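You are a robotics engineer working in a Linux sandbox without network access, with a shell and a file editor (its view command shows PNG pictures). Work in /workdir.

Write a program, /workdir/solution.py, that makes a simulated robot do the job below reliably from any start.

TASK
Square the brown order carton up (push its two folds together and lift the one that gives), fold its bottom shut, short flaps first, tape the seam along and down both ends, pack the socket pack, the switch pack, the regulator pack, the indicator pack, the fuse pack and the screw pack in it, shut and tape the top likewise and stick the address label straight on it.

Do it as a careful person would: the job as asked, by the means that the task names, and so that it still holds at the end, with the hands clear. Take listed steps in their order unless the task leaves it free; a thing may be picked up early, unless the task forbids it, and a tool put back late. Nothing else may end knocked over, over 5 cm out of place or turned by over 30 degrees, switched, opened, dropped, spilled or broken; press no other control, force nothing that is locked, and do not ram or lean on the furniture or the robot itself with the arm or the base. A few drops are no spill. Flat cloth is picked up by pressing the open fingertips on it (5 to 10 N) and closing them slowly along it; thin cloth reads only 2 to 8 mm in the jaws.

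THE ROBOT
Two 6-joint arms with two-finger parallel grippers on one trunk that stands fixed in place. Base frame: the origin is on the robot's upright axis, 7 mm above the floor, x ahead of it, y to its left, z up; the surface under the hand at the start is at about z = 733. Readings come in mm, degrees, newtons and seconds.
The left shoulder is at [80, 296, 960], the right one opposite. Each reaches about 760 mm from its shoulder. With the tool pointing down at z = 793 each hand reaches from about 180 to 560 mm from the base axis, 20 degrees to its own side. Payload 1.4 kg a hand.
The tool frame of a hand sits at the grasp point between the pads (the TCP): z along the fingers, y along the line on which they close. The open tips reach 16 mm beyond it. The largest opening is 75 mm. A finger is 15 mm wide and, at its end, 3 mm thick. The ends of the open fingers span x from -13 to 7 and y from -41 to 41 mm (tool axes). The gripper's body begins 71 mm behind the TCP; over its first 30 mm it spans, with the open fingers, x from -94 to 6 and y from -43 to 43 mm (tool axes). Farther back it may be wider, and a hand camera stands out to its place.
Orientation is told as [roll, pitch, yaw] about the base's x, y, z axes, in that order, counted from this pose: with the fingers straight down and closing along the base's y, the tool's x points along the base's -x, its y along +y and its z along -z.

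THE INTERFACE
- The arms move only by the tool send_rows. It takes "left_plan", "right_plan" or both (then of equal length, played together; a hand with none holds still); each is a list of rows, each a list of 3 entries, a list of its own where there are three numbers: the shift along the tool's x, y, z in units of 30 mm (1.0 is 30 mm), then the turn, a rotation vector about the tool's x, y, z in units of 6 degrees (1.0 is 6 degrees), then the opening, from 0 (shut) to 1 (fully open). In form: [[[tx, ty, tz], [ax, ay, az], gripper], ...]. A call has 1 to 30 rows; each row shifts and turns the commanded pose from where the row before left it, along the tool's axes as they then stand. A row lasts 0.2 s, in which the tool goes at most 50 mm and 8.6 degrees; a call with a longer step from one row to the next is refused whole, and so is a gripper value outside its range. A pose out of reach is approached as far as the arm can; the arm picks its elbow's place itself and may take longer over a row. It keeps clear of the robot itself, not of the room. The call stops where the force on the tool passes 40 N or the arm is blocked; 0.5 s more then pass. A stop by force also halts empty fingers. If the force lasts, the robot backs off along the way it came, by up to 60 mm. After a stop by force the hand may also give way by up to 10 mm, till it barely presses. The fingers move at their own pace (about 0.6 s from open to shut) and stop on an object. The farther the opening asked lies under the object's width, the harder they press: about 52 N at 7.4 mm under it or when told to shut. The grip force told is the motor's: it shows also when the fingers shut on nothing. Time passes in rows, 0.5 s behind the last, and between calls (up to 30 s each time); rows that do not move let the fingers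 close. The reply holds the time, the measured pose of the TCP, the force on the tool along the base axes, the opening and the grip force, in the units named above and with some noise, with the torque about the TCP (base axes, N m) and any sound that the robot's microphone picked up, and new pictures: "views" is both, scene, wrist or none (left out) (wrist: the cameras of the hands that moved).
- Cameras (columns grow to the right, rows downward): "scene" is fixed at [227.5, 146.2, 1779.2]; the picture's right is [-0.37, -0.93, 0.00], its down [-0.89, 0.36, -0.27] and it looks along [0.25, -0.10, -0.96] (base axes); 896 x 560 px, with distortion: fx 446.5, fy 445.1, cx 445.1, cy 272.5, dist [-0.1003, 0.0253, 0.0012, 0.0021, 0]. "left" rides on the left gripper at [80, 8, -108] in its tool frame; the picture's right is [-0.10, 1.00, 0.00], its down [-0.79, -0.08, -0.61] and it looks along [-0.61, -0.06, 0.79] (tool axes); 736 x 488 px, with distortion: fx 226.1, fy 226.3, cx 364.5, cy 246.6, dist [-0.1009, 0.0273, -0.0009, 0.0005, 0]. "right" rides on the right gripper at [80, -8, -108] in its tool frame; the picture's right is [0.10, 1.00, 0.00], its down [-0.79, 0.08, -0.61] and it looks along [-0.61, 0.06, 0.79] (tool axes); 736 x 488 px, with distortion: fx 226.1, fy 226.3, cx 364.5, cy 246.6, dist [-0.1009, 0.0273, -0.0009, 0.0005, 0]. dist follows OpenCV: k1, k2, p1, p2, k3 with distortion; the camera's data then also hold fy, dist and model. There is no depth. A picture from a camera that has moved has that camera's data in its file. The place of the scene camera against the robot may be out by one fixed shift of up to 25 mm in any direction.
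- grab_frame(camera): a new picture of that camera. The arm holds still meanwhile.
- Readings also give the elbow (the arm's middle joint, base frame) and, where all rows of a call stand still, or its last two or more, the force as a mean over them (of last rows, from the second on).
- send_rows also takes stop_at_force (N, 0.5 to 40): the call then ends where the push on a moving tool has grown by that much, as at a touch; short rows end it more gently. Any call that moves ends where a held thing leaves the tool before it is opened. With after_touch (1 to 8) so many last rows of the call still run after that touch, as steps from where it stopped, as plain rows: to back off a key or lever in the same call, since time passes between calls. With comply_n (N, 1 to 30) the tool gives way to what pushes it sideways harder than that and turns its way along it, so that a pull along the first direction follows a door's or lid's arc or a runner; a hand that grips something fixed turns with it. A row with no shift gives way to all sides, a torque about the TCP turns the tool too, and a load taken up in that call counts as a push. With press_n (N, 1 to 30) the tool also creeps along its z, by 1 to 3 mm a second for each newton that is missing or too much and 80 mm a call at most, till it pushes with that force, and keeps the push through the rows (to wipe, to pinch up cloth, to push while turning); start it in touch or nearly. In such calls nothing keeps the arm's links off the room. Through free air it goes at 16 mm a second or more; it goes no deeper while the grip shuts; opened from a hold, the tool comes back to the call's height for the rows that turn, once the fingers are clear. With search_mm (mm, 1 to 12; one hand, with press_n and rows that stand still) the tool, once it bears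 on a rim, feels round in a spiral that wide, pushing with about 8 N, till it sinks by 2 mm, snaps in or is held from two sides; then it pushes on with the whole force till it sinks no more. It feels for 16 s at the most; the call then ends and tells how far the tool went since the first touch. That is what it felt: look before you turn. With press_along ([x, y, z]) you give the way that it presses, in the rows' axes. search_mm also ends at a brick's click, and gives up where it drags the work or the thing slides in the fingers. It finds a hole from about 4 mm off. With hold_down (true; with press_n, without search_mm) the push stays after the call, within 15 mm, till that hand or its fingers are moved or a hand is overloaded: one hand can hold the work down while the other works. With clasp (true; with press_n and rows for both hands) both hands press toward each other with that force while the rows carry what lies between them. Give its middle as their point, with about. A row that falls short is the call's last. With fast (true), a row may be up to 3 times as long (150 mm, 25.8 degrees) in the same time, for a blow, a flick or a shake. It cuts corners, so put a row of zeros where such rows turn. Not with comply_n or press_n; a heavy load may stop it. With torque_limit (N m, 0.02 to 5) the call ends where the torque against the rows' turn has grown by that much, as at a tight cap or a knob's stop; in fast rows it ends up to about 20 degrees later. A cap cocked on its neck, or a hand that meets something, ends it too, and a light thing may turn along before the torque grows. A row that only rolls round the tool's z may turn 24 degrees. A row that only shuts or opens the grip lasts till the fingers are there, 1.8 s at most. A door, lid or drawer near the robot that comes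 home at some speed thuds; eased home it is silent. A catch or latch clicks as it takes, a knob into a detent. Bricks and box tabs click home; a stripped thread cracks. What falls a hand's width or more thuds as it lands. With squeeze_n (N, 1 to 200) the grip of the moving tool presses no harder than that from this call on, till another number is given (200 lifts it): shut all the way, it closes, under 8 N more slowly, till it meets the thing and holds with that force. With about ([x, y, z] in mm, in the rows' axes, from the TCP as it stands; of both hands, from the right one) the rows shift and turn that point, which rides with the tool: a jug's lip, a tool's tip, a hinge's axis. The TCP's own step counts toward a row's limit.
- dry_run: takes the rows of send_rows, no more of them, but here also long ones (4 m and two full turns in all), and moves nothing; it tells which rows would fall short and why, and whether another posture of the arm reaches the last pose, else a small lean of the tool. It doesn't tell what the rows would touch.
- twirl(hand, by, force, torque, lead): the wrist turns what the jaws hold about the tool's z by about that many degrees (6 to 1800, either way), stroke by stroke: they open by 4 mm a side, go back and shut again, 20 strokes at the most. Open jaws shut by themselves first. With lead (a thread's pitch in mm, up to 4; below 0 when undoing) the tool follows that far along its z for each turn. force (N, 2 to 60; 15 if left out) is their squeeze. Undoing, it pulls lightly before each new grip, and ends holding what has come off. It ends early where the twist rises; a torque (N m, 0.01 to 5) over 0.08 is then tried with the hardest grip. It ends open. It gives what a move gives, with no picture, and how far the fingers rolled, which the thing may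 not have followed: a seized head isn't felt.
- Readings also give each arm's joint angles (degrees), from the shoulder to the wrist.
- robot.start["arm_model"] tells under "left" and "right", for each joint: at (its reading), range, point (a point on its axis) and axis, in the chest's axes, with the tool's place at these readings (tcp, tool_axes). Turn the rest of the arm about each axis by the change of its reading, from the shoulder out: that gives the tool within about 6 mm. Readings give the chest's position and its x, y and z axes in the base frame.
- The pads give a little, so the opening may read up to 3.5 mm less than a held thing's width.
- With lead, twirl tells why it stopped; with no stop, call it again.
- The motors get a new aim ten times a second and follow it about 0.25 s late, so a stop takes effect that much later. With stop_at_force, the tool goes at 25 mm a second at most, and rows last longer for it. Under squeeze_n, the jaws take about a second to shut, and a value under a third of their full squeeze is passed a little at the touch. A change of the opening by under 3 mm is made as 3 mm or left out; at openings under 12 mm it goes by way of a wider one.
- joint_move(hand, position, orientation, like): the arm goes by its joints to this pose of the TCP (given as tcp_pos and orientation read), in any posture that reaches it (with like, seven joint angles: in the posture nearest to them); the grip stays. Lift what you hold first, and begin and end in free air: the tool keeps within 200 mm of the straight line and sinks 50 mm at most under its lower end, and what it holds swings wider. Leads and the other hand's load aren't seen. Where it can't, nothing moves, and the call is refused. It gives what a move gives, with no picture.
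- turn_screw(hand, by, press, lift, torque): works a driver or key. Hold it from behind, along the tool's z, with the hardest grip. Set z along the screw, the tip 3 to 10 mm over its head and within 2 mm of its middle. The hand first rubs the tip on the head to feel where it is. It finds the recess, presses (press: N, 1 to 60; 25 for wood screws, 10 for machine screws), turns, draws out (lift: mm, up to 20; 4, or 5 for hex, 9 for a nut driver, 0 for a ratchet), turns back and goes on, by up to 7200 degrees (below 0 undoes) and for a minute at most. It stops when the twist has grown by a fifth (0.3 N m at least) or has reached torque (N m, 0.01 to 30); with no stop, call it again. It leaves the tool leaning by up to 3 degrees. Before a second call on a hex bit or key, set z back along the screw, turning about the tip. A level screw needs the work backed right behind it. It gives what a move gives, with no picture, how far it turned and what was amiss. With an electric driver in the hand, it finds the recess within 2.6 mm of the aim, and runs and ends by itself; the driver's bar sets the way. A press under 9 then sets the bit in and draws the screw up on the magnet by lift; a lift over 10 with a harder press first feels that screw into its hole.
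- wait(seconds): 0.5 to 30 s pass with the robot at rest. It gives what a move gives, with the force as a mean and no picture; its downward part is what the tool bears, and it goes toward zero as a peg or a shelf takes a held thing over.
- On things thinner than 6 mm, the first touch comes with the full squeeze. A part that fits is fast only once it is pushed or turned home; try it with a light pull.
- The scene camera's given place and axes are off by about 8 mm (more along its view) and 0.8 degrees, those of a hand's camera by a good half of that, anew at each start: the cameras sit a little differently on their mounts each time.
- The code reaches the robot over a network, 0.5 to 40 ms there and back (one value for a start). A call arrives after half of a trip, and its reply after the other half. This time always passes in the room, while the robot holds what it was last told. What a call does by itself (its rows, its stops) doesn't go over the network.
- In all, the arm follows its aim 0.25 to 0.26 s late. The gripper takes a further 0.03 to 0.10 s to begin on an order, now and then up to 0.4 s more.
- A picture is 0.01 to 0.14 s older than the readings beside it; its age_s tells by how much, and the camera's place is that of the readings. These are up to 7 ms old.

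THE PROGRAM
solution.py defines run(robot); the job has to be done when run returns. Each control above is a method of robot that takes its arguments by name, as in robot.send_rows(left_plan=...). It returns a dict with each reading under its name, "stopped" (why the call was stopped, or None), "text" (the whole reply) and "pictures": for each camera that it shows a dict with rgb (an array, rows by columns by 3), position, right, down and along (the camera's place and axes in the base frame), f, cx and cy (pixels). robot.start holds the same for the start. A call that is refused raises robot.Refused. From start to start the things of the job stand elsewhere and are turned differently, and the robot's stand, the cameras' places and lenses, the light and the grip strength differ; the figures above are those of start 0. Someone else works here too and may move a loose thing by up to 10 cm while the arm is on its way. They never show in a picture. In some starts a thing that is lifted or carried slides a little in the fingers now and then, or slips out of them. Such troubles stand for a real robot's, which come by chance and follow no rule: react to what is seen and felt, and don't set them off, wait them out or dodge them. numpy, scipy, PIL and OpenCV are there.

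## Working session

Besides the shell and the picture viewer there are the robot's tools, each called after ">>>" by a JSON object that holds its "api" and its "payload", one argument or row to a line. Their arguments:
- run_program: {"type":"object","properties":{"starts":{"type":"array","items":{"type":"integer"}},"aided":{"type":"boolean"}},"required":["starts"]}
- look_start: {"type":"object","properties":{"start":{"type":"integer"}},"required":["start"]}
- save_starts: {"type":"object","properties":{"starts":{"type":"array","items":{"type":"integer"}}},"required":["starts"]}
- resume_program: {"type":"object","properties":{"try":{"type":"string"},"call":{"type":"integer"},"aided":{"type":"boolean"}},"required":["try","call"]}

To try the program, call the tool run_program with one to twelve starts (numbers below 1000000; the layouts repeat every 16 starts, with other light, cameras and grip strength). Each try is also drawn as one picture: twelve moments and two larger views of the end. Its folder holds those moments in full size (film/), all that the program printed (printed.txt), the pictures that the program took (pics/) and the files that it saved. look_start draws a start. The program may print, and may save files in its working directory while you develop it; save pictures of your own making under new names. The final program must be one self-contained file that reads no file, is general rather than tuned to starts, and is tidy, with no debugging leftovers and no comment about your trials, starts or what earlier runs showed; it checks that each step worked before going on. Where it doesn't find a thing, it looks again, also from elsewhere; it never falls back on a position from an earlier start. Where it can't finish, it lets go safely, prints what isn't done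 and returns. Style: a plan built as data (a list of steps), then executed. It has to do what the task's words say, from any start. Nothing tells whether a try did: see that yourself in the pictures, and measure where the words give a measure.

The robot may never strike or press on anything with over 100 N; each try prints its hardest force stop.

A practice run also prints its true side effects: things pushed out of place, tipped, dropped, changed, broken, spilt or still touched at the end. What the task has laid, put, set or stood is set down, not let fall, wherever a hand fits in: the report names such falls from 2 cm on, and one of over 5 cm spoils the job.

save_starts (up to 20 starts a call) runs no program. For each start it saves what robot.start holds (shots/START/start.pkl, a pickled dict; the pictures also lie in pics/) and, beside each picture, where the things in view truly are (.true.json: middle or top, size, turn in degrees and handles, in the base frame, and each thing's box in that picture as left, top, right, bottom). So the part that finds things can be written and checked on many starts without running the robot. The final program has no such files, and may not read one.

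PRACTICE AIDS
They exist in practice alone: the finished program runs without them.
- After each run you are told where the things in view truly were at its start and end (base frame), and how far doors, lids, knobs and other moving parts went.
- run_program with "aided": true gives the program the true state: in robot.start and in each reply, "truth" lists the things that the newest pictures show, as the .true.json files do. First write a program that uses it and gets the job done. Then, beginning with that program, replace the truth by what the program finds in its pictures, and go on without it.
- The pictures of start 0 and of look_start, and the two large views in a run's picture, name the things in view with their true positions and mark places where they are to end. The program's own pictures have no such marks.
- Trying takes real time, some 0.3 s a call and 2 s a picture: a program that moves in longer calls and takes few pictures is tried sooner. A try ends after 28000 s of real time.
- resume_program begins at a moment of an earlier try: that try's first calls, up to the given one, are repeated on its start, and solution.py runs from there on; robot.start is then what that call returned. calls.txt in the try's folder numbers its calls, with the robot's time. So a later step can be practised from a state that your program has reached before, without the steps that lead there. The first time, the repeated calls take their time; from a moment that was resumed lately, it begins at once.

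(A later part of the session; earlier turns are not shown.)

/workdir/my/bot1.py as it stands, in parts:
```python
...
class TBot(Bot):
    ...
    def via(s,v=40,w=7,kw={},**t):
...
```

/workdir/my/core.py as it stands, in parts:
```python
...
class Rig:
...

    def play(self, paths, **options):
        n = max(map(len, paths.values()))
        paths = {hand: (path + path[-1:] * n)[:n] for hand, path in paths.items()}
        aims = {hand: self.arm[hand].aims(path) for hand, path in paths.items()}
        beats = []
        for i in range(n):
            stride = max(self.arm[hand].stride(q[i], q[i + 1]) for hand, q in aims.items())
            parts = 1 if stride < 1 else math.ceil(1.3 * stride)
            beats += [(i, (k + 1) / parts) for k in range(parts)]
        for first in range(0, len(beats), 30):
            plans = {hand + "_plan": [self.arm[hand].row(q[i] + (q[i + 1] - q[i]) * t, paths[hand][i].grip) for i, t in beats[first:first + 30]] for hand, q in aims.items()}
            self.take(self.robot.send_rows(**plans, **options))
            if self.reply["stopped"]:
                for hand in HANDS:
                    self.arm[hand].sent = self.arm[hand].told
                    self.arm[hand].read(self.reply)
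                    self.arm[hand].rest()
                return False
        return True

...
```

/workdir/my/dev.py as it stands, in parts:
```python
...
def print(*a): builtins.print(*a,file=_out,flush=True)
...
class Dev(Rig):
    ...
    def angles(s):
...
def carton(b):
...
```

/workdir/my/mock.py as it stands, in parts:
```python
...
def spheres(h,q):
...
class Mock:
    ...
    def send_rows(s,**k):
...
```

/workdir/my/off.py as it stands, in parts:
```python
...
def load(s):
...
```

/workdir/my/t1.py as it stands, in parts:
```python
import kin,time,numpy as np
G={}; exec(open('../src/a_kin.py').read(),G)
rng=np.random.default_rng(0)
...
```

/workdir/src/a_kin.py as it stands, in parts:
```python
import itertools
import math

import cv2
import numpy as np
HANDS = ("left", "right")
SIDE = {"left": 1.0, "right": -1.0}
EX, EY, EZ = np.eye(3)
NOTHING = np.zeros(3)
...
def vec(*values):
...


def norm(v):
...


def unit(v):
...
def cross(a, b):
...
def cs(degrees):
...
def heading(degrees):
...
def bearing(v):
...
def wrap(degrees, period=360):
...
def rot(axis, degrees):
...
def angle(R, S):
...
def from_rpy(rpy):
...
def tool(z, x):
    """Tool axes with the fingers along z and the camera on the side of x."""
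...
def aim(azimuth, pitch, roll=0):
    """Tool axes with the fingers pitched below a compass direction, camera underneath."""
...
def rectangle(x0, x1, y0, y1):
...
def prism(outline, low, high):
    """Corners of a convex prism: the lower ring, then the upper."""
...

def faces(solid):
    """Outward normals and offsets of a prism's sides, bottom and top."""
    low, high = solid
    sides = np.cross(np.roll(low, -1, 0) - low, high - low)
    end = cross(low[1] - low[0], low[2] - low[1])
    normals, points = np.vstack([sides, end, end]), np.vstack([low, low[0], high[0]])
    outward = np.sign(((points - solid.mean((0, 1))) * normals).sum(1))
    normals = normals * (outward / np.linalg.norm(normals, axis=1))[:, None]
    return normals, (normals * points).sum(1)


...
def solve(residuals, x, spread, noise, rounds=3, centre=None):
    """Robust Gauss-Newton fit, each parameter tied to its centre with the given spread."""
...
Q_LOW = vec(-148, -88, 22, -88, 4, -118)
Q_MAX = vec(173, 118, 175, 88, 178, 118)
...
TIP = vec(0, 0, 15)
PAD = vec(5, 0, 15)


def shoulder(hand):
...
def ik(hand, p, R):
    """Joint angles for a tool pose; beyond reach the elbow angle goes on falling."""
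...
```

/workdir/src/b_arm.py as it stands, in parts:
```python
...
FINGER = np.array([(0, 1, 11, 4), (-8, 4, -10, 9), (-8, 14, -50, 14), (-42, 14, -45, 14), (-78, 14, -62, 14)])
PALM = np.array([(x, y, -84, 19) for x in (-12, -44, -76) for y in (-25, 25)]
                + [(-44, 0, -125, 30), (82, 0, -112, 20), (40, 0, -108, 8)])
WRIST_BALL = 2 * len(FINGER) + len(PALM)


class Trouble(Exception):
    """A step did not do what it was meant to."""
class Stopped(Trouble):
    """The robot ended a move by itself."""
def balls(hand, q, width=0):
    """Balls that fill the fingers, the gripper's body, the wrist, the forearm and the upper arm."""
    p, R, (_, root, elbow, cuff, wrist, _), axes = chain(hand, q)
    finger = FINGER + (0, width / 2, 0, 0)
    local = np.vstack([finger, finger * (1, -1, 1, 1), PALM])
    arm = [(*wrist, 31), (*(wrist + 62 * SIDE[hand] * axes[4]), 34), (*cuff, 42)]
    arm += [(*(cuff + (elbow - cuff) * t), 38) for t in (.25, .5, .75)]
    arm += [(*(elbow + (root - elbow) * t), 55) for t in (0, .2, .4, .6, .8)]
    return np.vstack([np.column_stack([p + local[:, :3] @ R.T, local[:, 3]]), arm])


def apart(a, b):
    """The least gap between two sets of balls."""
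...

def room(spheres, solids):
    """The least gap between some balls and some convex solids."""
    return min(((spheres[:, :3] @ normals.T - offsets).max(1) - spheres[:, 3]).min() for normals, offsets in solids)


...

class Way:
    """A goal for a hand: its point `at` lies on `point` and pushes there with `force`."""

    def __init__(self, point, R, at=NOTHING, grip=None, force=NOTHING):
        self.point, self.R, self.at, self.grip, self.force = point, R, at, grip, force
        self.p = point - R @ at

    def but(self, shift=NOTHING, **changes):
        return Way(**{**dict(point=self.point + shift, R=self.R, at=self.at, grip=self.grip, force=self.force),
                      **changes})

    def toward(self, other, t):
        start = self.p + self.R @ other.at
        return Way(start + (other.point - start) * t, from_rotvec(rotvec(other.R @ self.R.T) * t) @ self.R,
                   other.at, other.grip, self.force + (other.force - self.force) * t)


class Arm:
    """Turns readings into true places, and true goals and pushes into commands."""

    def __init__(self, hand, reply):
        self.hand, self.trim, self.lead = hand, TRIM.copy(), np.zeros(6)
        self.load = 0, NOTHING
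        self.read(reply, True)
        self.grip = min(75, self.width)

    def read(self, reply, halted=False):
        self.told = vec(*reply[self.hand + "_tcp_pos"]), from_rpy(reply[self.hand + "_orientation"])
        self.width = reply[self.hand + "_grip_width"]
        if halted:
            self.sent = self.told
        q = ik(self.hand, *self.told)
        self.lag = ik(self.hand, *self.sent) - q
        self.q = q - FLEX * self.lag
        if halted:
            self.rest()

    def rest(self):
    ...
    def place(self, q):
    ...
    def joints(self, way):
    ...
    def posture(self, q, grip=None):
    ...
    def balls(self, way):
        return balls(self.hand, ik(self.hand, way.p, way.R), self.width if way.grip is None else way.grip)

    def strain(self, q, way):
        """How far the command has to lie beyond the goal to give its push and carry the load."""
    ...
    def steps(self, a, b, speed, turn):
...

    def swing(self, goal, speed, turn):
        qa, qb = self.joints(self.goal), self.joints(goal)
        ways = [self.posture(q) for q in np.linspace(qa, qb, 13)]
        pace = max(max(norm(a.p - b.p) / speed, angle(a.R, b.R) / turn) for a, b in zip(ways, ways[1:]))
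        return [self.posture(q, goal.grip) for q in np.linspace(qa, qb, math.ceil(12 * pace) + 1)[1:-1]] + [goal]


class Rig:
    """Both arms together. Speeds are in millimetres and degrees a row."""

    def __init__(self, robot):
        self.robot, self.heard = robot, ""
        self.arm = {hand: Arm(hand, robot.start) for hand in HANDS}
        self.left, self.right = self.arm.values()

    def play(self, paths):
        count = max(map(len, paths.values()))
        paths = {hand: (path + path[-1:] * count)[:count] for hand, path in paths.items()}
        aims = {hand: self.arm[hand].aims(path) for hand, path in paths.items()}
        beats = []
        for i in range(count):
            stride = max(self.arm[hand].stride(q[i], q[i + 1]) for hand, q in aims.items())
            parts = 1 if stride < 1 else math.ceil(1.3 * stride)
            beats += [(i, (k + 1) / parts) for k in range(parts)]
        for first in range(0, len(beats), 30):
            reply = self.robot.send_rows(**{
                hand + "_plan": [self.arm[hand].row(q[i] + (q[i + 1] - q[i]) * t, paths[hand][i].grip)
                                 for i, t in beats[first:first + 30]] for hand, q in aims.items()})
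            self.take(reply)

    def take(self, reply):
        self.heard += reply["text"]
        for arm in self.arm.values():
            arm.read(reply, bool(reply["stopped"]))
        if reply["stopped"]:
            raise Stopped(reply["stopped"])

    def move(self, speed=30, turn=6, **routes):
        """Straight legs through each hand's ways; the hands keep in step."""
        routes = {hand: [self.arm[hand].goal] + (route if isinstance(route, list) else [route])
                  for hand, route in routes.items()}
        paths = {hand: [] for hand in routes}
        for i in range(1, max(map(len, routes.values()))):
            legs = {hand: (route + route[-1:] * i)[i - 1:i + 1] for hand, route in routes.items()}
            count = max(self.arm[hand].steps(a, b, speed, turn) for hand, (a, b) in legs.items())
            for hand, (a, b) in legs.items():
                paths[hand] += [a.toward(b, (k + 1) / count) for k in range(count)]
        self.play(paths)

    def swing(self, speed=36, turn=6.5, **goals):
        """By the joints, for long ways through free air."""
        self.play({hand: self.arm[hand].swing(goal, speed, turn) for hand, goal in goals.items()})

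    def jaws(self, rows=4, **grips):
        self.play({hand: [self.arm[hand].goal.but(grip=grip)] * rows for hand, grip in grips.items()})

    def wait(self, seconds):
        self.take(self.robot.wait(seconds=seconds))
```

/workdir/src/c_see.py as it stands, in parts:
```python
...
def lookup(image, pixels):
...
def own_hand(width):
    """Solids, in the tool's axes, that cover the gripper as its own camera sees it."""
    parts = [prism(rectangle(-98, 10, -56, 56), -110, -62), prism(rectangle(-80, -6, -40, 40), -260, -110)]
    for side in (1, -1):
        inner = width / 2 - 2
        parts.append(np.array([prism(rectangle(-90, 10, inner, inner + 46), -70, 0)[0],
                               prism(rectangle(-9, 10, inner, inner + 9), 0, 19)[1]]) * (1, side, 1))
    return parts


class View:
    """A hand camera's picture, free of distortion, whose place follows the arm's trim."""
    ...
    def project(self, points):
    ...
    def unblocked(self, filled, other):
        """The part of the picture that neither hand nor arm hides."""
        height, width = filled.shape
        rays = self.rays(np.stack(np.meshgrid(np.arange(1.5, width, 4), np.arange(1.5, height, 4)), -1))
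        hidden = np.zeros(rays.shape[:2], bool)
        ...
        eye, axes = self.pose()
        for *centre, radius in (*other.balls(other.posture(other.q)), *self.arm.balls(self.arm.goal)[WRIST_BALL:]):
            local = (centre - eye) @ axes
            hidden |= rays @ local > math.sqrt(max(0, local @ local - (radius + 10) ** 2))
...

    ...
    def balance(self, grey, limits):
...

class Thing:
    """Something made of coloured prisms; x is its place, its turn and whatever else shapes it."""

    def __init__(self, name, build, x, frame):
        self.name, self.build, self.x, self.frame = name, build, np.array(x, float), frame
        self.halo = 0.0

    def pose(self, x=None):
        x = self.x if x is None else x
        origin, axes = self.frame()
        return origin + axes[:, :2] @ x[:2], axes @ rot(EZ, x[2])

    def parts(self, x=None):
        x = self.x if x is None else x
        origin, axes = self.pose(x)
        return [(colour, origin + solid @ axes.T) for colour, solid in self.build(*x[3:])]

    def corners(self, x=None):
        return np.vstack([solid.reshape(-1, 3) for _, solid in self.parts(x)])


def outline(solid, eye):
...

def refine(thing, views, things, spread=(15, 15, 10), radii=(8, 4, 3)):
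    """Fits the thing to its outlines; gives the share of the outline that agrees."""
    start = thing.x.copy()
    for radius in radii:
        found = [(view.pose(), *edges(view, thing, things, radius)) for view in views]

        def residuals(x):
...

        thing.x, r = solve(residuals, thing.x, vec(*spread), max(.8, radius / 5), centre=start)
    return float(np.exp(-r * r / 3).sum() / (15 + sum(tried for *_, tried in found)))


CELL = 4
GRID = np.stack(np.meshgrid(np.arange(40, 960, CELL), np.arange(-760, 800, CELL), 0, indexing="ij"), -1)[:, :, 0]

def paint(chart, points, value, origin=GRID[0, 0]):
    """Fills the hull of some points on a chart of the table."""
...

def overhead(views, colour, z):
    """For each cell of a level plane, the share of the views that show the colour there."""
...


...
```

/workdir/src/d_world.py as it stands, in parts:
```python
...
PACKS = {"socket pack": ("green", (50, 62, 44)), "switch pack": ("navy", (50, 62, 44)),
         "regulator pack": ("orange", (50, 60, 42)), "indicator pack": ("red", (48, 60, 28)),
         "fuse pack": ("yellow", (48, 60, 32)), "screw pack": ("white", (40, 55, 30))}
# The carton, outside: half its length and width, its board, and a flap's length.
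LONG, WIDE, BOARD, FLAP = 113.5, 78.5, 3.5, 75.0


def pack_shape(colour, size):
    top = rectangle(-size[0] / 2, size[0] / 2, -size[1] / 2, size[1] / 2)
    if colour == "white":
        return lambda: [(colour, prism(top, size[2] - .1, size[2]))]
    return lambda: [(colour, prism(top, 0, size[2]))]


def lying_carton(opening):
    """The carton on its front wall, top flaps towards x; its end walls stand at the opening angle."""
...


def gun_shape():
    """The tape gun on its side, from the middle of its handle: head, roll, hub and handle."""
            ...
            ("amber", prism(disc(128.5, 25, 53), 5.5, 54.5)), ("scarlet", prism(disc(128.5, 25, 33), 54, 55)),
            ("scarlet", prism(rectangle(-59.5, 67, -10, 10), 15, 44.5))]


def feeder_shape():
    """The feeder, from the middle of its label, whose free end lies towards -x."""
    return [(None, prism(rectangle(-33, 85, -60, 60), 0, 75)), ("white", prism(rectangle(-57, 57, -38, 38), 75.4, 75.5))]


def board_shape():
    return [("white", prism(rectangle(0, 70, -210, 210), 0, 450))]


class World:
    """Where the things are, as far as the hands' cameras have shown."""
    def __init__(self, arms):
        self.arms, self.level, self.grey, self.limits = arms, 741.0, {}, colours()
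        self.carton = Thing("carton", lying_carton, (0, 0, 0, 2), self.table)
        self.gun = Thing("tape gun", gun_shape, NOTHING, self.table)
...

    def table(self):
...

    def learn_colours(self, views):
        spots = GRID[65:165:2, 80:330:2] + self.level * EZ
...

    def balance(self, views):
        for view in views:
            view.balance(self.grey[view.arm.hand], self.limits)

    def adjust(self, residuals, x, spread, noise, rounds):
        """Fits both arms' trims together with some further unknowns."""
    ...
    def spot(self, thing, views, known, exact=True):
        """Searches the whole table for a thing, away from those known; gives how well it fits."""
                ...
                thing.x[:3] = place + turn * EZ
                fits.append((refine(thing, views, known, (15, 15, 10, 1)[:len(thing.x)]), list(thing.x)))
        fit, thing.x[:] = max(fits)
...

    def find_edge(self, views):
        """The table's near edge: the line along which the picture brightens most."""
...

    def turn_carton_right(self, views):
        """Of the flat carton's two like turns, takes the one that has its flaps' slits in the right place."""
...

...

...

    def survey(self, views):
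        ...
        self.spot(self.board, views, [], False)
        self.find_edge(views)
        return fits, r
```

View /workdir/my/m.png

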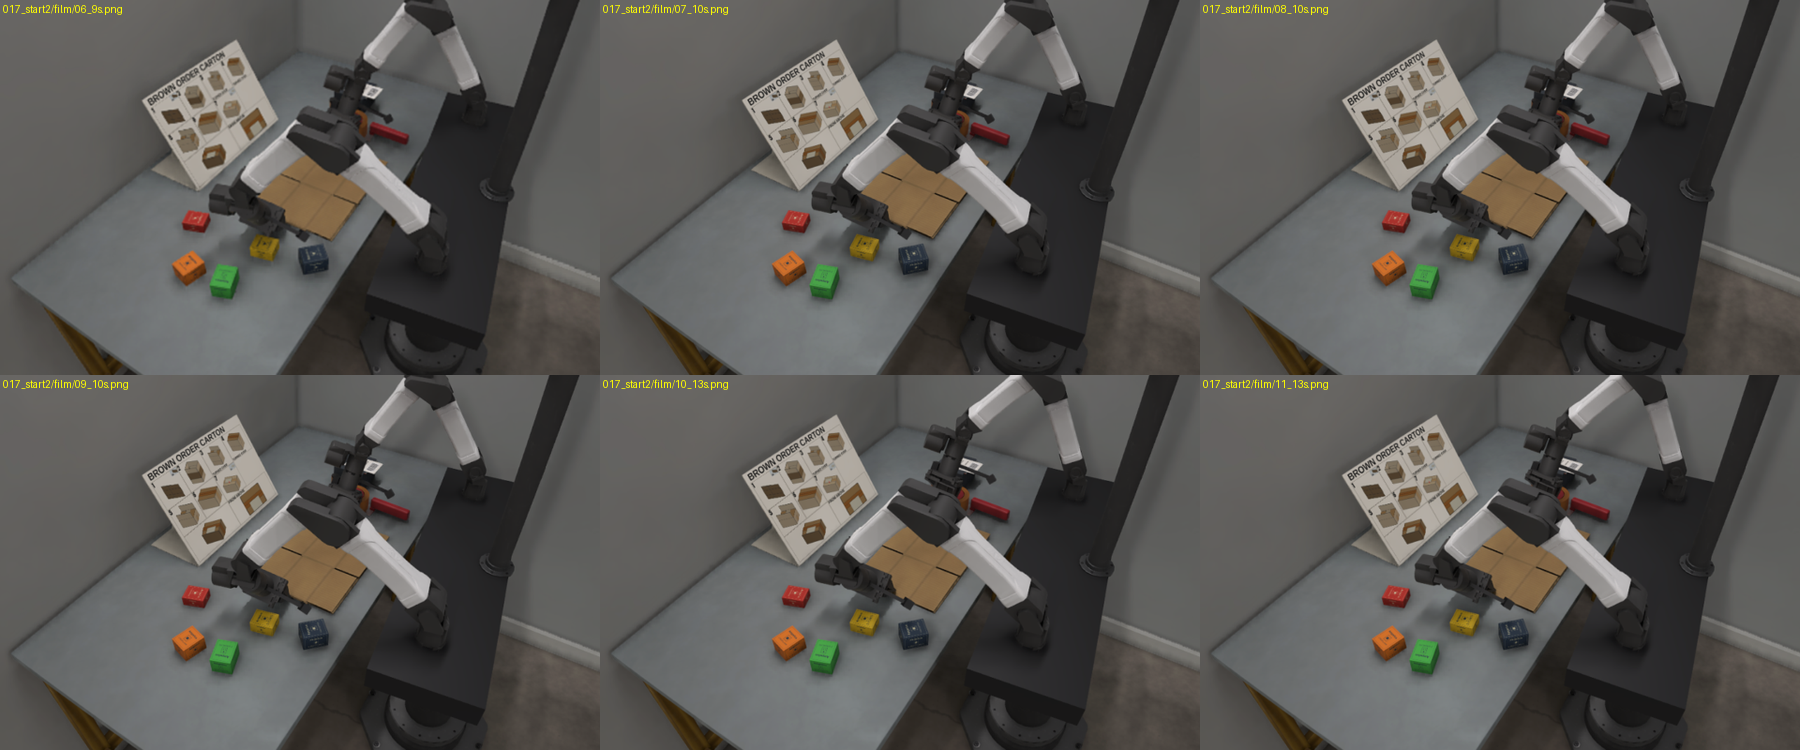

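```bash
cd /workdir; mkdir -p my/old/src0; cp src/* my/old/src0/; python3 - <<'E'
import re
def sub(f,a,b,n=1):
    s=open(f).read(); assert s.count(a)>=1,(f,a); open(f,'w').write(s.replace(a,b) if n==0 else s.replace(a,b,n))
f='src/a_kin.py'
sub(f,"import math\n","import math\nfrom functools import partial\n")
sub(f,'''def faces(solid):''','''def block(x0, x1, y0, y1, z0=0, z1=1):
    return prism(rectangle(x0, x1, y0, y1), z0, z1)


def faces(solid):''')
sub(f,"PAD = vec(5, 0, 15)\n","PAD = vec(5, 0, 15)\nCAMERA = vec(80, 0, -108)\n")
f='src/b_arm.py'
s=open(f).read()
a=s.index('def room(spheres'); b=s.index('class Way:')
s=s[:a]+'''class Scene:
    """Convex solids that the arms have to keep clear of."""

    def __init__(self, solids):
        normals, offsets = zip(*map(faces, solids))
        self.normals, self.offsets = np.vstack(normals), np.concatenate(offsets)
        self.firsts = np.cumsum([0, *map(len, offsets)])[:-1]

    def room(self, spheres):
        beyond = np.maximum.reduceat(spheres[:, :3] @ self.normals.T - self.offsets, self.firsts, 1)
        return (beyond - spheres[:, 3:]).min()


'''+s[b:]
open(f,'w').write(s)
sub(f,'''    def toward(self, other, t):''','''    def on(self, origin, axes):
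        """The same goal, taken as given in a thing's own axes, for that thing at this pose."""
        return Way(origin + axes @ self.point, axes @ self.R, self.at, self.grip, axes @ self.force)

    def toward(self, other, t):''')
sub(f,"        self.load = 0, NOTHING\n","        self.load, self.cargo = (0, NOTHING), np.zeros((0, 4))\n")
sub(f,'''        self.told = vec(*reply[self.hand + "_tcp_pos"]), from_rpy(reply[self.hand + "_orientation"])
''','''        self.reading = reply[self.hand + "_tcp_pos"], reply[self.hand + "_orientation"]
        self.told = vec(*self.reading[0]), from_rpy(self.reading[1])
''')
sub(f,'''        return balls(self.hand, ik(self.hand, way.p, way.R), self.width if way.grip is None else way.grip)
''','''        own = balls(self.hand, ik(self.hand, way.p, way.R), self.width if way.grip is None else way.grip)
        return np.vstack([own, np.column_stack([way.p + self.cargo[:, :3] @ way.R.T, self.cargo[:, 3]])])

    def slack(self, way):
        """How far the joints stay from their limits."""
        q = self.joints(way)
        q = np.array([q, q + self.strain(q, way)])
        return min(((q - Q_LOW) * (1, 1, .5, 1, 1, 1)).min(), (Q_MAX - q).min())
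''')
s=open(f).read()
a=s.index('    def swing(self, goal, speed'); b=s.index('class Rig:')
s=s[:a]+'''    def swing(self, route, speed, turn):
        path = []
        for a, b in zip([self.goal] + route, route):
            qa, qb = self.joints(a), self.joints(b)
            ways = [self.posture(q) for q in np.linspace(qa, qb, 13)]
            pace = max(max(norm(u.p - v.p) / speed, angle(u.R, v.R) / turn) for u, v in zip(ways, ways[1:]))
            path += [self.posture(q, b.grip) for q in np.linspace(qa, qb, math.ceil(12 * pace) + 1)[1:-1]] + [b]
        return path


'''+s[b:]
a=s.index('    def take(self, reply):')
s=s[:a]+'''    def take(self, reply):
        self.heard += reply["text"]
        stopped = reply["stopped"] or ("out of reach" in reply["text"] and "a pose was out of reach")
        for arm in self.arm.values():
            arm.read(reply, bool(stopped))
        if stopped:
            raise Stopped(stopped)

    def move(self, speed=30, turn=6, **routes):
        """Straight legs through each hand's ways; the hands keep in step."""
        routes = {hand: [self.arm[hand].goal] + listed(route) for hand, route in routes.items()}
        paths = {hand: [] for hand in routes}
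        for i in range(1, max(map(len, routes.values()))):
            legs = {hand: (route + route[-1:] * i)[i - 1:i + 1] for hand, route in routes.items()}
            count = max(self.arm[hand].steps(a, b, speed, turn) for hand, (a, b) in legs.items())
            for hand, (a, b) in legs.items():
                paths[hand] += [a.toward(b, (k + 1) / count) for k in range(count)]
        self.play(paths)

    def swing(self, speed=38, turn=6.8, **routes):
        """By the joints, for long ways through free air."""
        self.play({hand: self.arm[hand].swing(listed(route), speed, turn) for hand, route in routes.items()})

    def jaws(self, hand, grip, rows=4, **options):
        self.play({hand: [self.arm[hand].goal.but(grip=grip)] * rows}, **options)

    def pictures(self, hands):
        return self.play({hand: [self.arm[hand].goal] for hand in hands}, views="wrist")["pictures"]

    def wait(self, seconds):
        self.take(self.robot.wait(seconds=seconds))

    def anchor(self, hand):
        """Rows are steps from the last command; this makes that command known again."""
        arm = self.arm[hand]
        reply = self.robot.joint_move(hand=hand, position=arm.reading[0], orientation=arm.reading[1])
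        arm.sent = arm.told
        self.take(reply)
'''
s=s.replace("    def play(self, paths):","    def play(self, paths, **options):").replace("reply = self.robot.send_rows(**{","reply = self.robot.send_rows(**options, **{").replace("            self.take(reply)\n\n    def take","            self.take(reply)\n        return reply\n\n    def take")
s=s.replace('''class Arm:''','''def listed(route):
    return route if isinstance(route, list) else [route]


class Arm:''')
s=s.replace("WRIST_BALL = 2 * len(FINGER) + len(PALM)","WRIST_BALL = 2 * len(FINGER) + len(PALM)\nARM_BALLS = WRIST_BALL + 11")
open(f,'w').write(s)

f='src/c_see.py'
sub(f,'''        for *centre, radius in (*other.balls(other.posture(other.q)), *self.arm.balls(self.arm.goal)[WRIST_BALL:]):
''','''        own, others = (arm.balls(arm.posture(arm.q))[:ARM_BALLS] for arm in (self.arm, other))
        for *centre, radius in (*others, *own[WRIST_BALL:]):
''')
sub(f,"parts = [prism(rectangle(-98, 10, -56, 56), -110, -62), prism(rectangle(-80, -6, -40, 40), -260, -110)]","parts = [block(-98, 10, -56, 56, -110, -62), block(-80, -6, -40, 40, -260, -110)]")
sub(f,'''[prism(rectangle(-90, 10, inner, inner + 46), -70, 0)[0],
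                               prism(rectangle(-9, 10, inner, inner + 9), 0, 19)[1]]''','''[block(-90, 10, inner, inner + 46, -70, 0)[0],
                               block(-9, 10, inner, inner + 9, 0, 19)[1]]''')
s=open(f).read()
a=s.index('class Thing:'); b=s.index('    def parts(self, x=None):')
s=s[:a]+'''class Thing:
    """Something made of coloured prisms. On the table, x is its place, its turn and whatever else shapes it;
    in a hand, x is how far it has slid and turned between the jaws."""

    def __init__(self, name, world, build, x=NOTHING, weight=(0, NOTHING), bulk=()):
        self.name, self.world, self.build, self.x = name, world, build, np.array(x, float)
        self.weight, self.bulk = weight, np.array(bulk, float)
        self.holder, self.grasp, self.halo = None, None, 0.0

    def seat(self, x=None):
        """The tool's pose in the thing's own axes."""
        x = self.x if x is None else x
        return Way(self.grasp.p + self.grasp.R @ (x[0], 0, x[1]), self.grasp.R @ rot(EY, x[2]))

    def pose(self, x=None):
        if self.holder is None:
            return self.world.pose(self.x if x is None else x)
        (p, R), seat = self.holder.place(self.holder.q), self.seat(x)
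        return p - R @ seat.R.T @ seat.p, R @ seat.R.T

'''+s[b:]
s=s.replace('''def refine(thing, views, things, spread=(15, 15, 10), radii=(8, 4, 3)):
    """Fits the thing to its outlines; gives the share of the outline that agrees."""
    start = thing.x.copy()
''','''def refine(thing, views, things, radii=(8, 4, 3)):
    """Fits the thing to its outlines; gives the share of the outline that agrees."""
    start, spread = thing.x.copy(), vec(15, 15, 10, 5, 5, 5, 5, 5)[:len(thing.x)]
''').replace("solve(residuals, thing.x, vec(*spread), max","solve(residuals, thing.x, spread, max")
s=s.replace('''CELL = 4
''','''def cover(thing, views, colour, steps):
    """Shifts, turns and folds a large thing until it covers the most of its colour and the least else."""
    worth = [cv2.resize(2 * view.mask[colour].astype(np.float32) - view.free, None, fx=.25, fy=.25,
                        interpolation=cv2.INTER_AREA) / 255 for view in views]
    start = thing.x.copy()

    def score(x):
        solids, total = np.array([solid.reshape(-1, 3) for _, solid in thing.parts(x)]), 0
        for view, chart in zip(views, worth):
            shadow = np.zeros(chart.shape, np.uint8)
            for pixels in np.clip(4 * view.project(solids) - 6, -1e4, 1e4).astype(np.int32):
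                cv2.fillConvexPoly(shadow, cv2.convexHull(pixels), 1, shift=4)
            total += chart[shadow > 0].sum()
        return total - 15 * (abs(x - start) / steps).sum()

    best = score(start)
    for scale in (1, 1, 1, 1, 1, .5, .5, .5, .25, .25, .12):
        for step in scale * np.vstack([np.diag(steps), -np.diag(steps)]):
            value = score(thing.x + step)
            if value > best:
                best, thing.x = value, thing.x + step
    return best


CELL = 4
''')
s=s.replace('''def overhead(views''','''def gaps(shapes):
    """A function that tells how far points lie from the nearest of these shapes, seen from above."""
    chart = np.ones(GRID.shape[:2], np.uint8)
    for shape in shapes:
        paint(chart, shape, 0)
    chart = CELL * cv2.distanceTransform(chart, cv2.DIST_L2, 5)

    def gap(points):
        cells = np.clip(np.rint((points - GRID[0, 0])[..., :2] / CELL).astype(int), 0, np.array(chart.shape) - 1)
        return chart[cells[..., 0], cells[..., 1]]

    return gap


def overhead(views''')
open(f,'w').write(s)

f='src/d_world.py'
s=open(f).read()
a=s.index('def pack_shape'); b=s.index('def lying_carton')
s=s[:a]+'''def pack_shape(colour, size):
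    x, y, z = size
    return [(colour, block(-x / 2, x / 2, -y / 2, y / 2, z - .1 if colour == "white" else 0, z))]


'''+s[b:]
a=s.index('def gun_shape')
s=s[:a]+'''def standing_carton(rim, opening, *folds):
    """The carton with four flaps up, folded by these angles: the left, right, far and near one."""
    parts = [block(-WIDE, WIDE, -LONG, LONG, 0, BOARD)] if rim == UPRIGHT_RIM else []
    for side, fold in zip((90, -90, 0, 180), folds):
        out, half, height = (LONG, WIDE, rim) if side % 180 else (WIDE, LONG, rim + BOARD)
        flap = block(-BOARD / 2, BOARD / 2, BOARD - half, half - BOARD, 0, FLAP) @ rot(EY, -fold).T
        parts += [solid @ rot(EZ, side).T for solid in (block(out - BOARD, out, -half, half, 0, height),
                                                        flap + (out - BOARD / 2, 0, height))]
    return [("brown", solid - solid[..., :1] * cs(opening)[0] * EY) for solid in parts]


def tipped_carton():
    """The carton on its back wall, its shut bottom towards x."""
    return [("brown", block(-100, 85, -LONG, LONG, 0, 2 * WIDE))]


# The carton's shape, and what shapes it at first, after each quarter turn away from the robot.
STANCES = [(lying_carton, (90,)), (partial(standing_carton, UPTURNED_RIM), (90, 0, 0, 0, 0)),
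           (tipped_carton, ()), (partial(standing_carton, UPRIGHT_RIM), (90, 0, 0, 0, 0))]
LYING, UPTURNED, TIPPED, UPRIGHT = range(4)
GUN_BULK = [(-45, 0, 30, 16), (-10, 0, 30, 16), (103, 0, 30, 28), (153, 0, 30, 28), (103, 50, 30, 28),
            (153, 50, 30, 28), (195, -15, 27, 25), (233, -33, 15, 14), (233, -33, 45, 14)]


'''+s[a:]
s=s.replace("LONG, WIDE, BOARD, FLAP = 113.5, 78.5, 3.5, 75.0\n","LONG, WIDE, BOARD, FLAP = 113.5, 78.5, 3.5, 75.0\n# How high the short flaps' creases lie over the table.\nUPTURNED_RIM, UPRIGHT_RIM = 178.0, 106.0\n")
s=s.replace('prism(rectangle(-59.5, 67, -10, 10), 15, 44.5)','block(-59.5, 67, -10, 10, 15, 44.5)').replace('prism(rectangle(-33, 85, -60, 60), 0, 75)','block(-33, 85, -60, 60, 0, 75)').replace('prism(rectangle(-57, 57, -38, 38), 75.4, 75.5)','block(-57, 57, -38, 38, 75.4, 75.5)').replace('prism(rectangle(0, 70, -210, 210), 0, 450)','block(0, 70, -210, 210, 0, 450)')
a=s.index('        self.carton = Thing('); b=s.index('    def learn_colours')
s=s[:a]+'''        self.carton, self.stance = Thing("carton", self, lying_carton, (0, 0, 0, 2)), LYING
        self.gun = Thing("tape gun", self, gun_shape, weight=(4.5, vec(115, 15, 26)), bulk=GUN_BULK)
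        self.feeder = Thing("label feeder", self, feeder_shape)
        self.board = Thing("board", self, board_shape)
        self.packs = [Thing(name, self, partial(pack_shape, colour, (x, y, z)), weight=(.8, z / 2 * EZ),
                            bulk=[(i * (x / 2 - 11), j * (y / 2 - 11), 14, 14) for i in (-1, 1) for j in (-1, 1)])
                      for name, (colour, (x, y, z)) in PACKS.items()]
        self.things = [self.carton, self.gun, self.feeder, *self.packs]
        self.corner = NOTHING

    def pose(self, x):
        return vec(x[0], x[1], self.level), rot(EZ, x[2])

    def tabletop(self, *bounds):
        """A block in the axes of the table, counted from its near left corner."""
        origin, axes = self.pose(self.corner)
        return origin + block(*bounds) @ axes.T

    def solids(self, *without):
        return [solid for thing in (*self.things, self.board) if thing not in without and thing.holder is None
                for _, solid in thing.parts()]

'''+s[b:]
s=s.replace("refine(thing, views, known, (15, 15, 10, 1)[:len(thing.x)])","refine(thing, views, known)")
a=s.index('    def find_edge'); b=s.index('    def turn_carton_right')
s=s[:a]+'''    def find_corner(self, views):
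        """The table's near and left edges: the lines along which the picture changes most."""
        chart = np.log(overhead(views, "white", self.level) + .2)
        middles = np.array([thing.corners().mean(0) for thing in self.things])

        def contrast(point, inward, span):
            if ((middles - point) @ inward).min() < 15:
                return -np.inf
            line = point + np.arange(*span, 12)[:, None] * cross(EZ, inward)
            inner, outer = lookup(chart, np.array([np.maximum(line, (140, -999, 0)) + side * inward - GRID[0, 0]
                                                   for side in (4, -4)])[..., 1::-1] / CELL) * 255
            return np.clip(inner - outer, -.1, .15).sum()

        _, near, yaw = max((contrast(near * EX, heading(yaw), (-450, 650)), near, yaw)
                           for near in range(150, 460, 3) for yaw in np.arange(-22, 22, .5))
        _, left = max((contrast(near * EX + left * heading(yaw + 90), heading(yaw - 90), (20, 450)), left)
                      for left in range(540, 760, 3))
        self.corner = near * EX + left * heading(yaw + 90) + yaw * EZ

'''+s[b:]
s=s.replace("self.find_edge(views)","self.find_corner(views)")
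s+='''
    def find_carton(self, views):
        cover(self.carton, views, "brown", vec(25, 25, 12, 20, 30, 30, 30, 30)[:len(self.carton.x)])
        return refine(self.carton, views, self.things)

    def stand(self, stance, place):
        self.stance, (self.carton.build, shape) = stance, STANCES[stance]
        self.carton.x = vec(*place[:3], *shape)

    def find(self, thing, views):
        """Looks for a thing where it was and then everywhere; tells whether it was found."""
        before = thing.x.copy()
        if thing is self.carton:
            fit = self.find_carton(views)
        else:
            fit = refine(thing, views, self.things, (12, 6, 3))
            near = fit, list(thing.x)
            if fit < .6:
                fit, thing.x[:] = max(near, (self.spot(thing, views, self.things) - .1, list(thing.x)))
        note(self, thing, before, fit)  #DEV
        if fit < .3:
            thing.x = before
        return fit >= .3
'''
open(f,'w').write(s)
E
cat my/t4.py
```

```text
from off import *
import off
if len(sys.argv)>2: off.print=lambda *a:0
for s in map(int,sys.argv[1:]):
    t0=time.time(); A,V,T=load(s); W=World(A); fits,r=W.survey(V)
    m,E=errs(W,T); print(s,'%ds'%(time.time()-t0),m,len(r),np.median(abs(r)).round(2),abs(E[3:]).max(0),*E[:3],(100*vec(*fits.values())).astype(int),W.board.x.astype(int),int(W.edge[0][0]),round(bearing(W.edge[1])))
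    if len(sys.argv)==2: print([round(t.halo,2) for t in W.things])
    pickle.dump((W.level,[t.x for t in W.things],[a.trim for a in A.values()],W.board.x,W.edge),open(f'/tmp/cal{s}.pkl','wb'))
    if s in(10,2,5):
        from cal0 import CAL
        WQ=[[3,24,88,1,45,-5],[45,-4,107,3,92,-28],[82,16,105,-14,137,-45],[-3,48,131,-66,39,91],[5,53,70,81,33,92],[41,10,117,1,89,0],[10,40,100,45,80,0],[0,70,60,0,90,0],[30,50,80,50,90,-60]]
        for h,a in A.items():
            c=CAL[s,h]; f=lambda:np.array([(lambda p,R:p+R@TIP)(*a.place(vec(*q))) for q in WQ]); P=f(); t=a.trim
            a.trim=vec(*c['off'],*c['sag'][1:5],*c['base'][:5],*c['mount']); Q=f(); Q=(Q-(450,100,0))@rot(EZ,m[2]).T+(450,100,0)+m[[0,1,3]]
            print('   vs old',h,(P-Q).mean(0),(P-Q).std(0),t-a.trim)
```

```bash
cd /workdir; python3 - <<'E'
def sub(f,a,b):
    s=open(f).read(); assert s.count(a)>=1,(f,a); open(f,'w').write(s.replace(a,b,1))
sub('src/b_arm.py',"local = np.vstack([finger, finger * (1, -1, 1, 1), PALM])","local = np.vstack([np.hstack([finger, finger * (1, -1, 1, 1)]).reshape(-1, 4), PALM])")
sub('src/b_arm.py',"WRIST_BALL = 2 * len(FINGER) + len(PALM)","TIP_BALLS, WRIST_BALL = 4, 2 * len(FINGER) + len(PALM)")
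sub('src/a_kin.py',"import partial","import lru_cache, partial")
E
cat > src/e_job.py <<'E'


# ---------------------------------------------------------------- getting about and looking

BODY = block(-100, 145, -425, 425, 600, 890)
HOME = (-10, 0, 90, 60, 90, 0)
VIAS = [HOME, (-30, 10, 90, 10, 60, 0), (15, -10, 80, 50, 90, 0)]
# Postures that show the table from many sides, so that the arms' own errors come out.
SURVEY = [(12, 14, 147, -34, 43, 58), (52, -16, 136, 17, 110, 49), (4, 30, 101, -8, 24, 91), (4, 36, 91, 79, 55, 77),
          (-23, 27, 110, 73, 64, 33), (21, 30, 83, 39, 51, 13), (-19, 40, 78, 67, 26, -78), (-34, -12, 142, -5, 22, -67),
          (-23, 9, 137, -21, 48, -63), (23, 30, 87, 55, 52, -107), (44, -15, 137, 49, 116, -108)]
OVERVIEW = [(20, -8, 112, 60, 128, -96), (40, 9, 70, 79, 119, -101), (1, 14, 50, 78, 118, -79)]


class Job(Rig):
    """The robot together with what it knows of the room."""

    def __init__(self, robot):
        super().__init__(robot)
        self.world = World(self.arm)
        self.station = self.gun_home = None

    def other(self, hand):
        return self.right if hand == "left" else self.left

    def scene(self, *without):
        return Scene([BODY, self.world.tabletop(0, 900, -1700, 50, -60, 0), *self.world.solids(*without)])

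    def ease(self, hand, ways, scene, skip=TIP_BALLS):
        """How well some poses suit the arm: the least of its room and of twice its joints' slack."""
        arm = self.arm[hand]
        ease = 2 * min(map(arm.slack, ways))
        return ease - 100 if ease < 0 else min(ease, *(scene.room(arm.balls(way)[skip:ARM_BALLS]) for way in ways))

    def easiest(self, hand, make, options, enough=16):
        """Of the options for a function that makes ways, the first that suits well, or else the best."""
        scene, best = self.scene(), (-np.inf, None)
        for option in options:
            best = max(best, (self.ease(hand, make(*option), scene), option), key=lambda pair: pair[0])
            if best[0] >= enough:
                break
        if best[0] < 8 or VERBOSE: print('  !ease', hand, round(best[0]), best[1])  #DEV
        return make(*best[1])

    def route(self, hand, goal, others):
        """The shortest chain of joint moves that keeps clear of the room and of the other arm's balls."""
        arm, scene = self.arm[hand], self.scene()
        ends = [arm.goal.but(force=NOTHING), goal]
        vias = [end.but(up * EZ - back * end.R[:, 2]) for end in ends for up, back in ((60, 0), (150, 0), (40, 80))]
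        vias += [arm.posture(arm.joints(end) - lift) for end in ends for lift in vec((0, 20, 0, 0, 0, 0), (0, 45, 0, 0, 0, 0))]
        nodes = ends + [via.but(grip=goal.grip) for via in vias + list(map(arm.posture, VIAS)) if arm.slack(via) > 1]
        joints = list(map(arm.joints, nodes))

        def room(way):
            spheres = arm.balls(way)
            return min(scene.room(spheres), apart(spheres, others) - 15)

        tight = [(end.p, room(end)) for end in ends]

        @lru_cache(None)
        def spare(i, j):
            ways = [arm.posture(q, goal.grip)
                    for q in np.linspace(joints[i], joints[j], 3 + int(length(i, j) / 3))[int(i == 0):]]
            return min(room(way) - min(25, *(had + .15 * norm(way.p - p) - 3 for p, had in tight)) for way in ways)

        def length(i, j):
            return norm((joints[i] - joints[j]) * (1, 1, 1, .6, .5, .4))

        chains = [(0, *between, 1) for count in range(3) for between in itertools.permutations(range(2, len(nodes)), count)]
        best = (-np.inf, None)
        for stops in sorted(chains, key=lambda stops: sum(map(length, stops, stops[1:])) + 5 * len(stops)):
            best = max(best, (min(map(spare, stops, stops[1:])), stops))
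            if best[0] >= 0:
                break
        if best[0] < 0 or tight[1][1] < 5: print('  !route', hand, round(best[0]), best[1], [round(t[1]) for t in tight], goal.point)  #DEV
        if best[0] < -25:
            raise Trouble(f"the {hand} hand has no free way")
        return [nodes[i] for i in best[1][1:]]

    def travel(self, **goals):
        """Through free air; both hands go at once where they cannot meet."""
        where = {hand: arm.balls(arm.goal) for hand, arm in self.arm.items()}
        paths = {}
        for hand in sorted(goals, key=lambda hand: -apart(self.arm[hand].balls(goals[hand]), where[self.other(hand).hand])):
            arm = self.arm[hand]
            pace = (28, 4.5) if arm.load[0] > 2 else (38, 6.8)
            paths[hand] = arm.swing(self.route(hand, goals[hand], where[self.other(hand).hand]), *pace)
            where[hand] = arm.balls(goals[hand])
        if len(paths) == 2 and all(apart(*(self.arm[hand].balls(path[min(i, len(path) - 1)]) for hand, path in paths.items())) > 40
                                   for i in range(max(map(len, paths.values())))):
            self.play(paths)
        else:
            for hand, path in paths.items():
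                self.play({hand: path})

    def go_home(self, *hands):
        self.travel(**{hand: self.arm[hand].posture(HOME) for hand in hands})

    def shoot(self, *hands):
        pictures = self.pictures(hands)
        return [View(pictures[hand], self.arm[hand], self.other(hand)) for hand in hands]

    def views(self, *hands):
        return self.world.balance(self.shoot(*hands))

    def gaze(self, hand, target):
        """A pose from which the hand's camera looks down on the target."""
        line = (target - shoulder(hand)) * (1, 1, 0)
        radius = np.clip(norm(line) - 280, 170, 310)
        eye = shoulder(hand) * (1, 1, 0) + unit(line) * radius + (self.world.level + 400) * EZ
        return Way(eye, aim(bearing(line), min(82, bearing((norm(line) - radius, eye[2] - target[2])) + 28)), CAMERA, 75)

    def behold(self, thing):
        """Views of a thing from both empty hands."""
        hands = [hand for hand, arm in self.arm.items() if not arm.load[0]]
        self.travel(**{hand: self.gaze(hand, thing.corners().mean(0)) for hand in hands})
        return self.views(*hands)

    def overview(self):
        views, hands = [], [hand for hand, arm in self.arm.items() if not arm.load[0]]
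        for q in OVERVIEW:
            self.travel(**{hand: self.arm[hand].posture(q, 75) for hand in hands})
            views += self.views(*hands)
        return views

    def find(self, thing, views=None):
        """Finds a thing in these views, or from over it, or else from all round."""
        if not any(self.world.find(thing, look()) for look in
                   [lambda: views] * bool(views) + [partial(self.behold, thing), self.overview]):
            raise Trouble(f"the {thing.name} is nowhere to be seen")


def survey(job):
    views = []
    job.swing(**{hand: arm.posture(HOME, 75) for hand, arm in job.arm.items()})
    for q in SURVEY + OVERVIEW:
        job.swing(**{hand: arm.posture(q) for hand, arm in job.arm.items()})
        views += job.shoot(*HANDS)
    world = job.world
    world.survey(views)
    for arm in job.arm.values():
        arm.rest()
    edge = world.corner[:2] @ cs(world.corner[2]) / cs(world.corner[2])[0]
    x = np.clip(edge + 110, 425, 460)
    job.station = vec(x, max([0, *(y + 320 for far, y, _ in world.feeder.corners() if far < x + 160)]), 0)
E
cat > src/f_things.py <<'E'


# ---------------------------------------------------------------- taking things and setting them down

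def hover(way):
    return way.but(38 * EZ - 30 * way.R[:, 2], grip=min(75, way.grip + 36))


def grasp_ease(job, hand, grasp, x, scene):
    way = grasp.on(*job.world.pose(x))
    return job.ease(hand, [way.but(grip=min(75, way.grip + 20)), hover(way)], scene, 0)


def usable(job, hand, thing, grasps, *places, least=5):
    """Those grasps that suit the thing where it lies and at these places, the easy ones first."""
    scene = job.scene(thing)
    eases = [min(grasp_ease(job, hand, grasp, x, scene) for x in (thing.x, *places)) for grasp in grasps]
    return [grasps[i] for i in sorted(range(len(grasps)), key=lambda i: -min(eases[i], 12)) if eases[i] >= least]


def holds(arm, width):
    return -5 < arm.width - width < 4.5


def reseat(thing):
    """Tells the arm where the weight and the bulk of what it holds now are."""
    seat, (weight, middle) = thing.seat(), thing.weight
    thing.holder.load = weight, (middle - seat.p) @ seat.R
    thing.holder.cargo = np.column_stack([(thing.bulk[:, :3] - seat.p) @ seat.R, thing.bulk[:, 3]])


def part_with(thing):
    """Notes that the thing is out of the hand, about where the hand had it."""
    origin, axes = thing.pose()
    thing.holder.load, thing.holder.cargo = (0, NOTHING), np.zeros((0, 4))
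    thing.holder, thing.x = None, vec(*origin[:2], bearing(axes[:, 0]))


def take(job, hand, thing, grasp, squeeze):
    arm, expected = job.arm[hand], grasp.on(*thing.pose())
    job.travel(**{hand: hover(expected)})
    job.find(thing, job.views(hand))
    way = grasp.on(*thing.pose())
    if norm(hover(way).p - arm.goal.p) > 20 or angle(way.R, arm.goal.R) > 20:
        raise Trouble(f"the {thing.name} lies elsewhere now")
    job.move(14, **{hand: [hover(way).but(-20 * EZ), way.but(grip=min(75, way.grip + 20))]})
    job.jaws(hand, 0, 6, squeeze_n=squeeze)
    if not holds(arm, grasp.grip):
        raise Trouble(f"the jaws closed to {arm.width:.0f} mm on the {thing.name}")
    thing.holder, thing.grasp, thing.source, thing.x = arm, grasp, thing.x, np.zeros(3)
    reseat(thing)
    job.move(14, **{hand: hover(way).but(grip=0)})
    check_hold(thing)


def check_hold(thing):
    if not holds(thing.holder, thing.grasp.grip):
        raise Trouble(f"the {thing.name} has slipped")


def gauge_seat(job, thing, views):
    """Measures how the thing sits between the jaws."""
    before = thing.x.copy()
    fit = refine(thing, views, job.world.things, (14, 8, 4, 3))
    note(job.world, thing, before, fit)  #DEV
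    if fit < .2:
        thing.x = before
    reseat(thing)


def release(job, thing, play):
    """Opens the jaws by so much."""
    arm = thing.holder
    check_hold(thing)
    part_with(thing)
    job.jaws(arm.hand, 0, 1)
    job.jaws(arm.hand, min(75, thing.grasp.grip + play), squeeze_n=200)


def put(job, thing, x):
    hand = thing.holder.hand

    def down():
        return thing.seat().but(grip=0).on(*job.world.pose(x))

    job.travel(**{hand: hover(down()).but(grip=0)})
    gauge_seat(job, thing, job.views(hand))
    way = down()
    job.move(12, **{hand: [way.but(30 * EZ), way.but(4 * EZ), way.but(EZ), way.but(-2 * EZ)]})
    release(job, thing, 20)
    job.move(20, **{hand: hover(way).but(grip=None)})


def berths(job, hand, thing, turns, room):
    """Free places for the thing within the hand's reach: first those with that much room around them."""
    world = job.world
    gap = gaps([*work_zone(job), *world.solids(thing), world.tabletop(-500, -15, -1800, 200), world.tabletop(-500, 900, -10, 400)])
    outline = np.vstack([np.linspace(solid[0], np.roll(solid[0], 1, 0), 4).reshape(-1, 3) for _, solid in thing.build()])
    places = []
    for azimuth, turn in itertools.product(SIDE[hand] * np.arange(-15, 80, 3), turns):
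        middles = shoulder(hand) + np.arange(220, 530, 12)[:, None] * heading(azimuth)
        free = gap(middles[:, None] + outline @ rot(EZ, azimuth + turn).T).min(1)
        places += [(-min(had, room), -k, abs(azimuth), *middle[:2], azimuth + turn)
                   for k, (middle, had) in enumerate(zip(middles, free)) if had >= 8]
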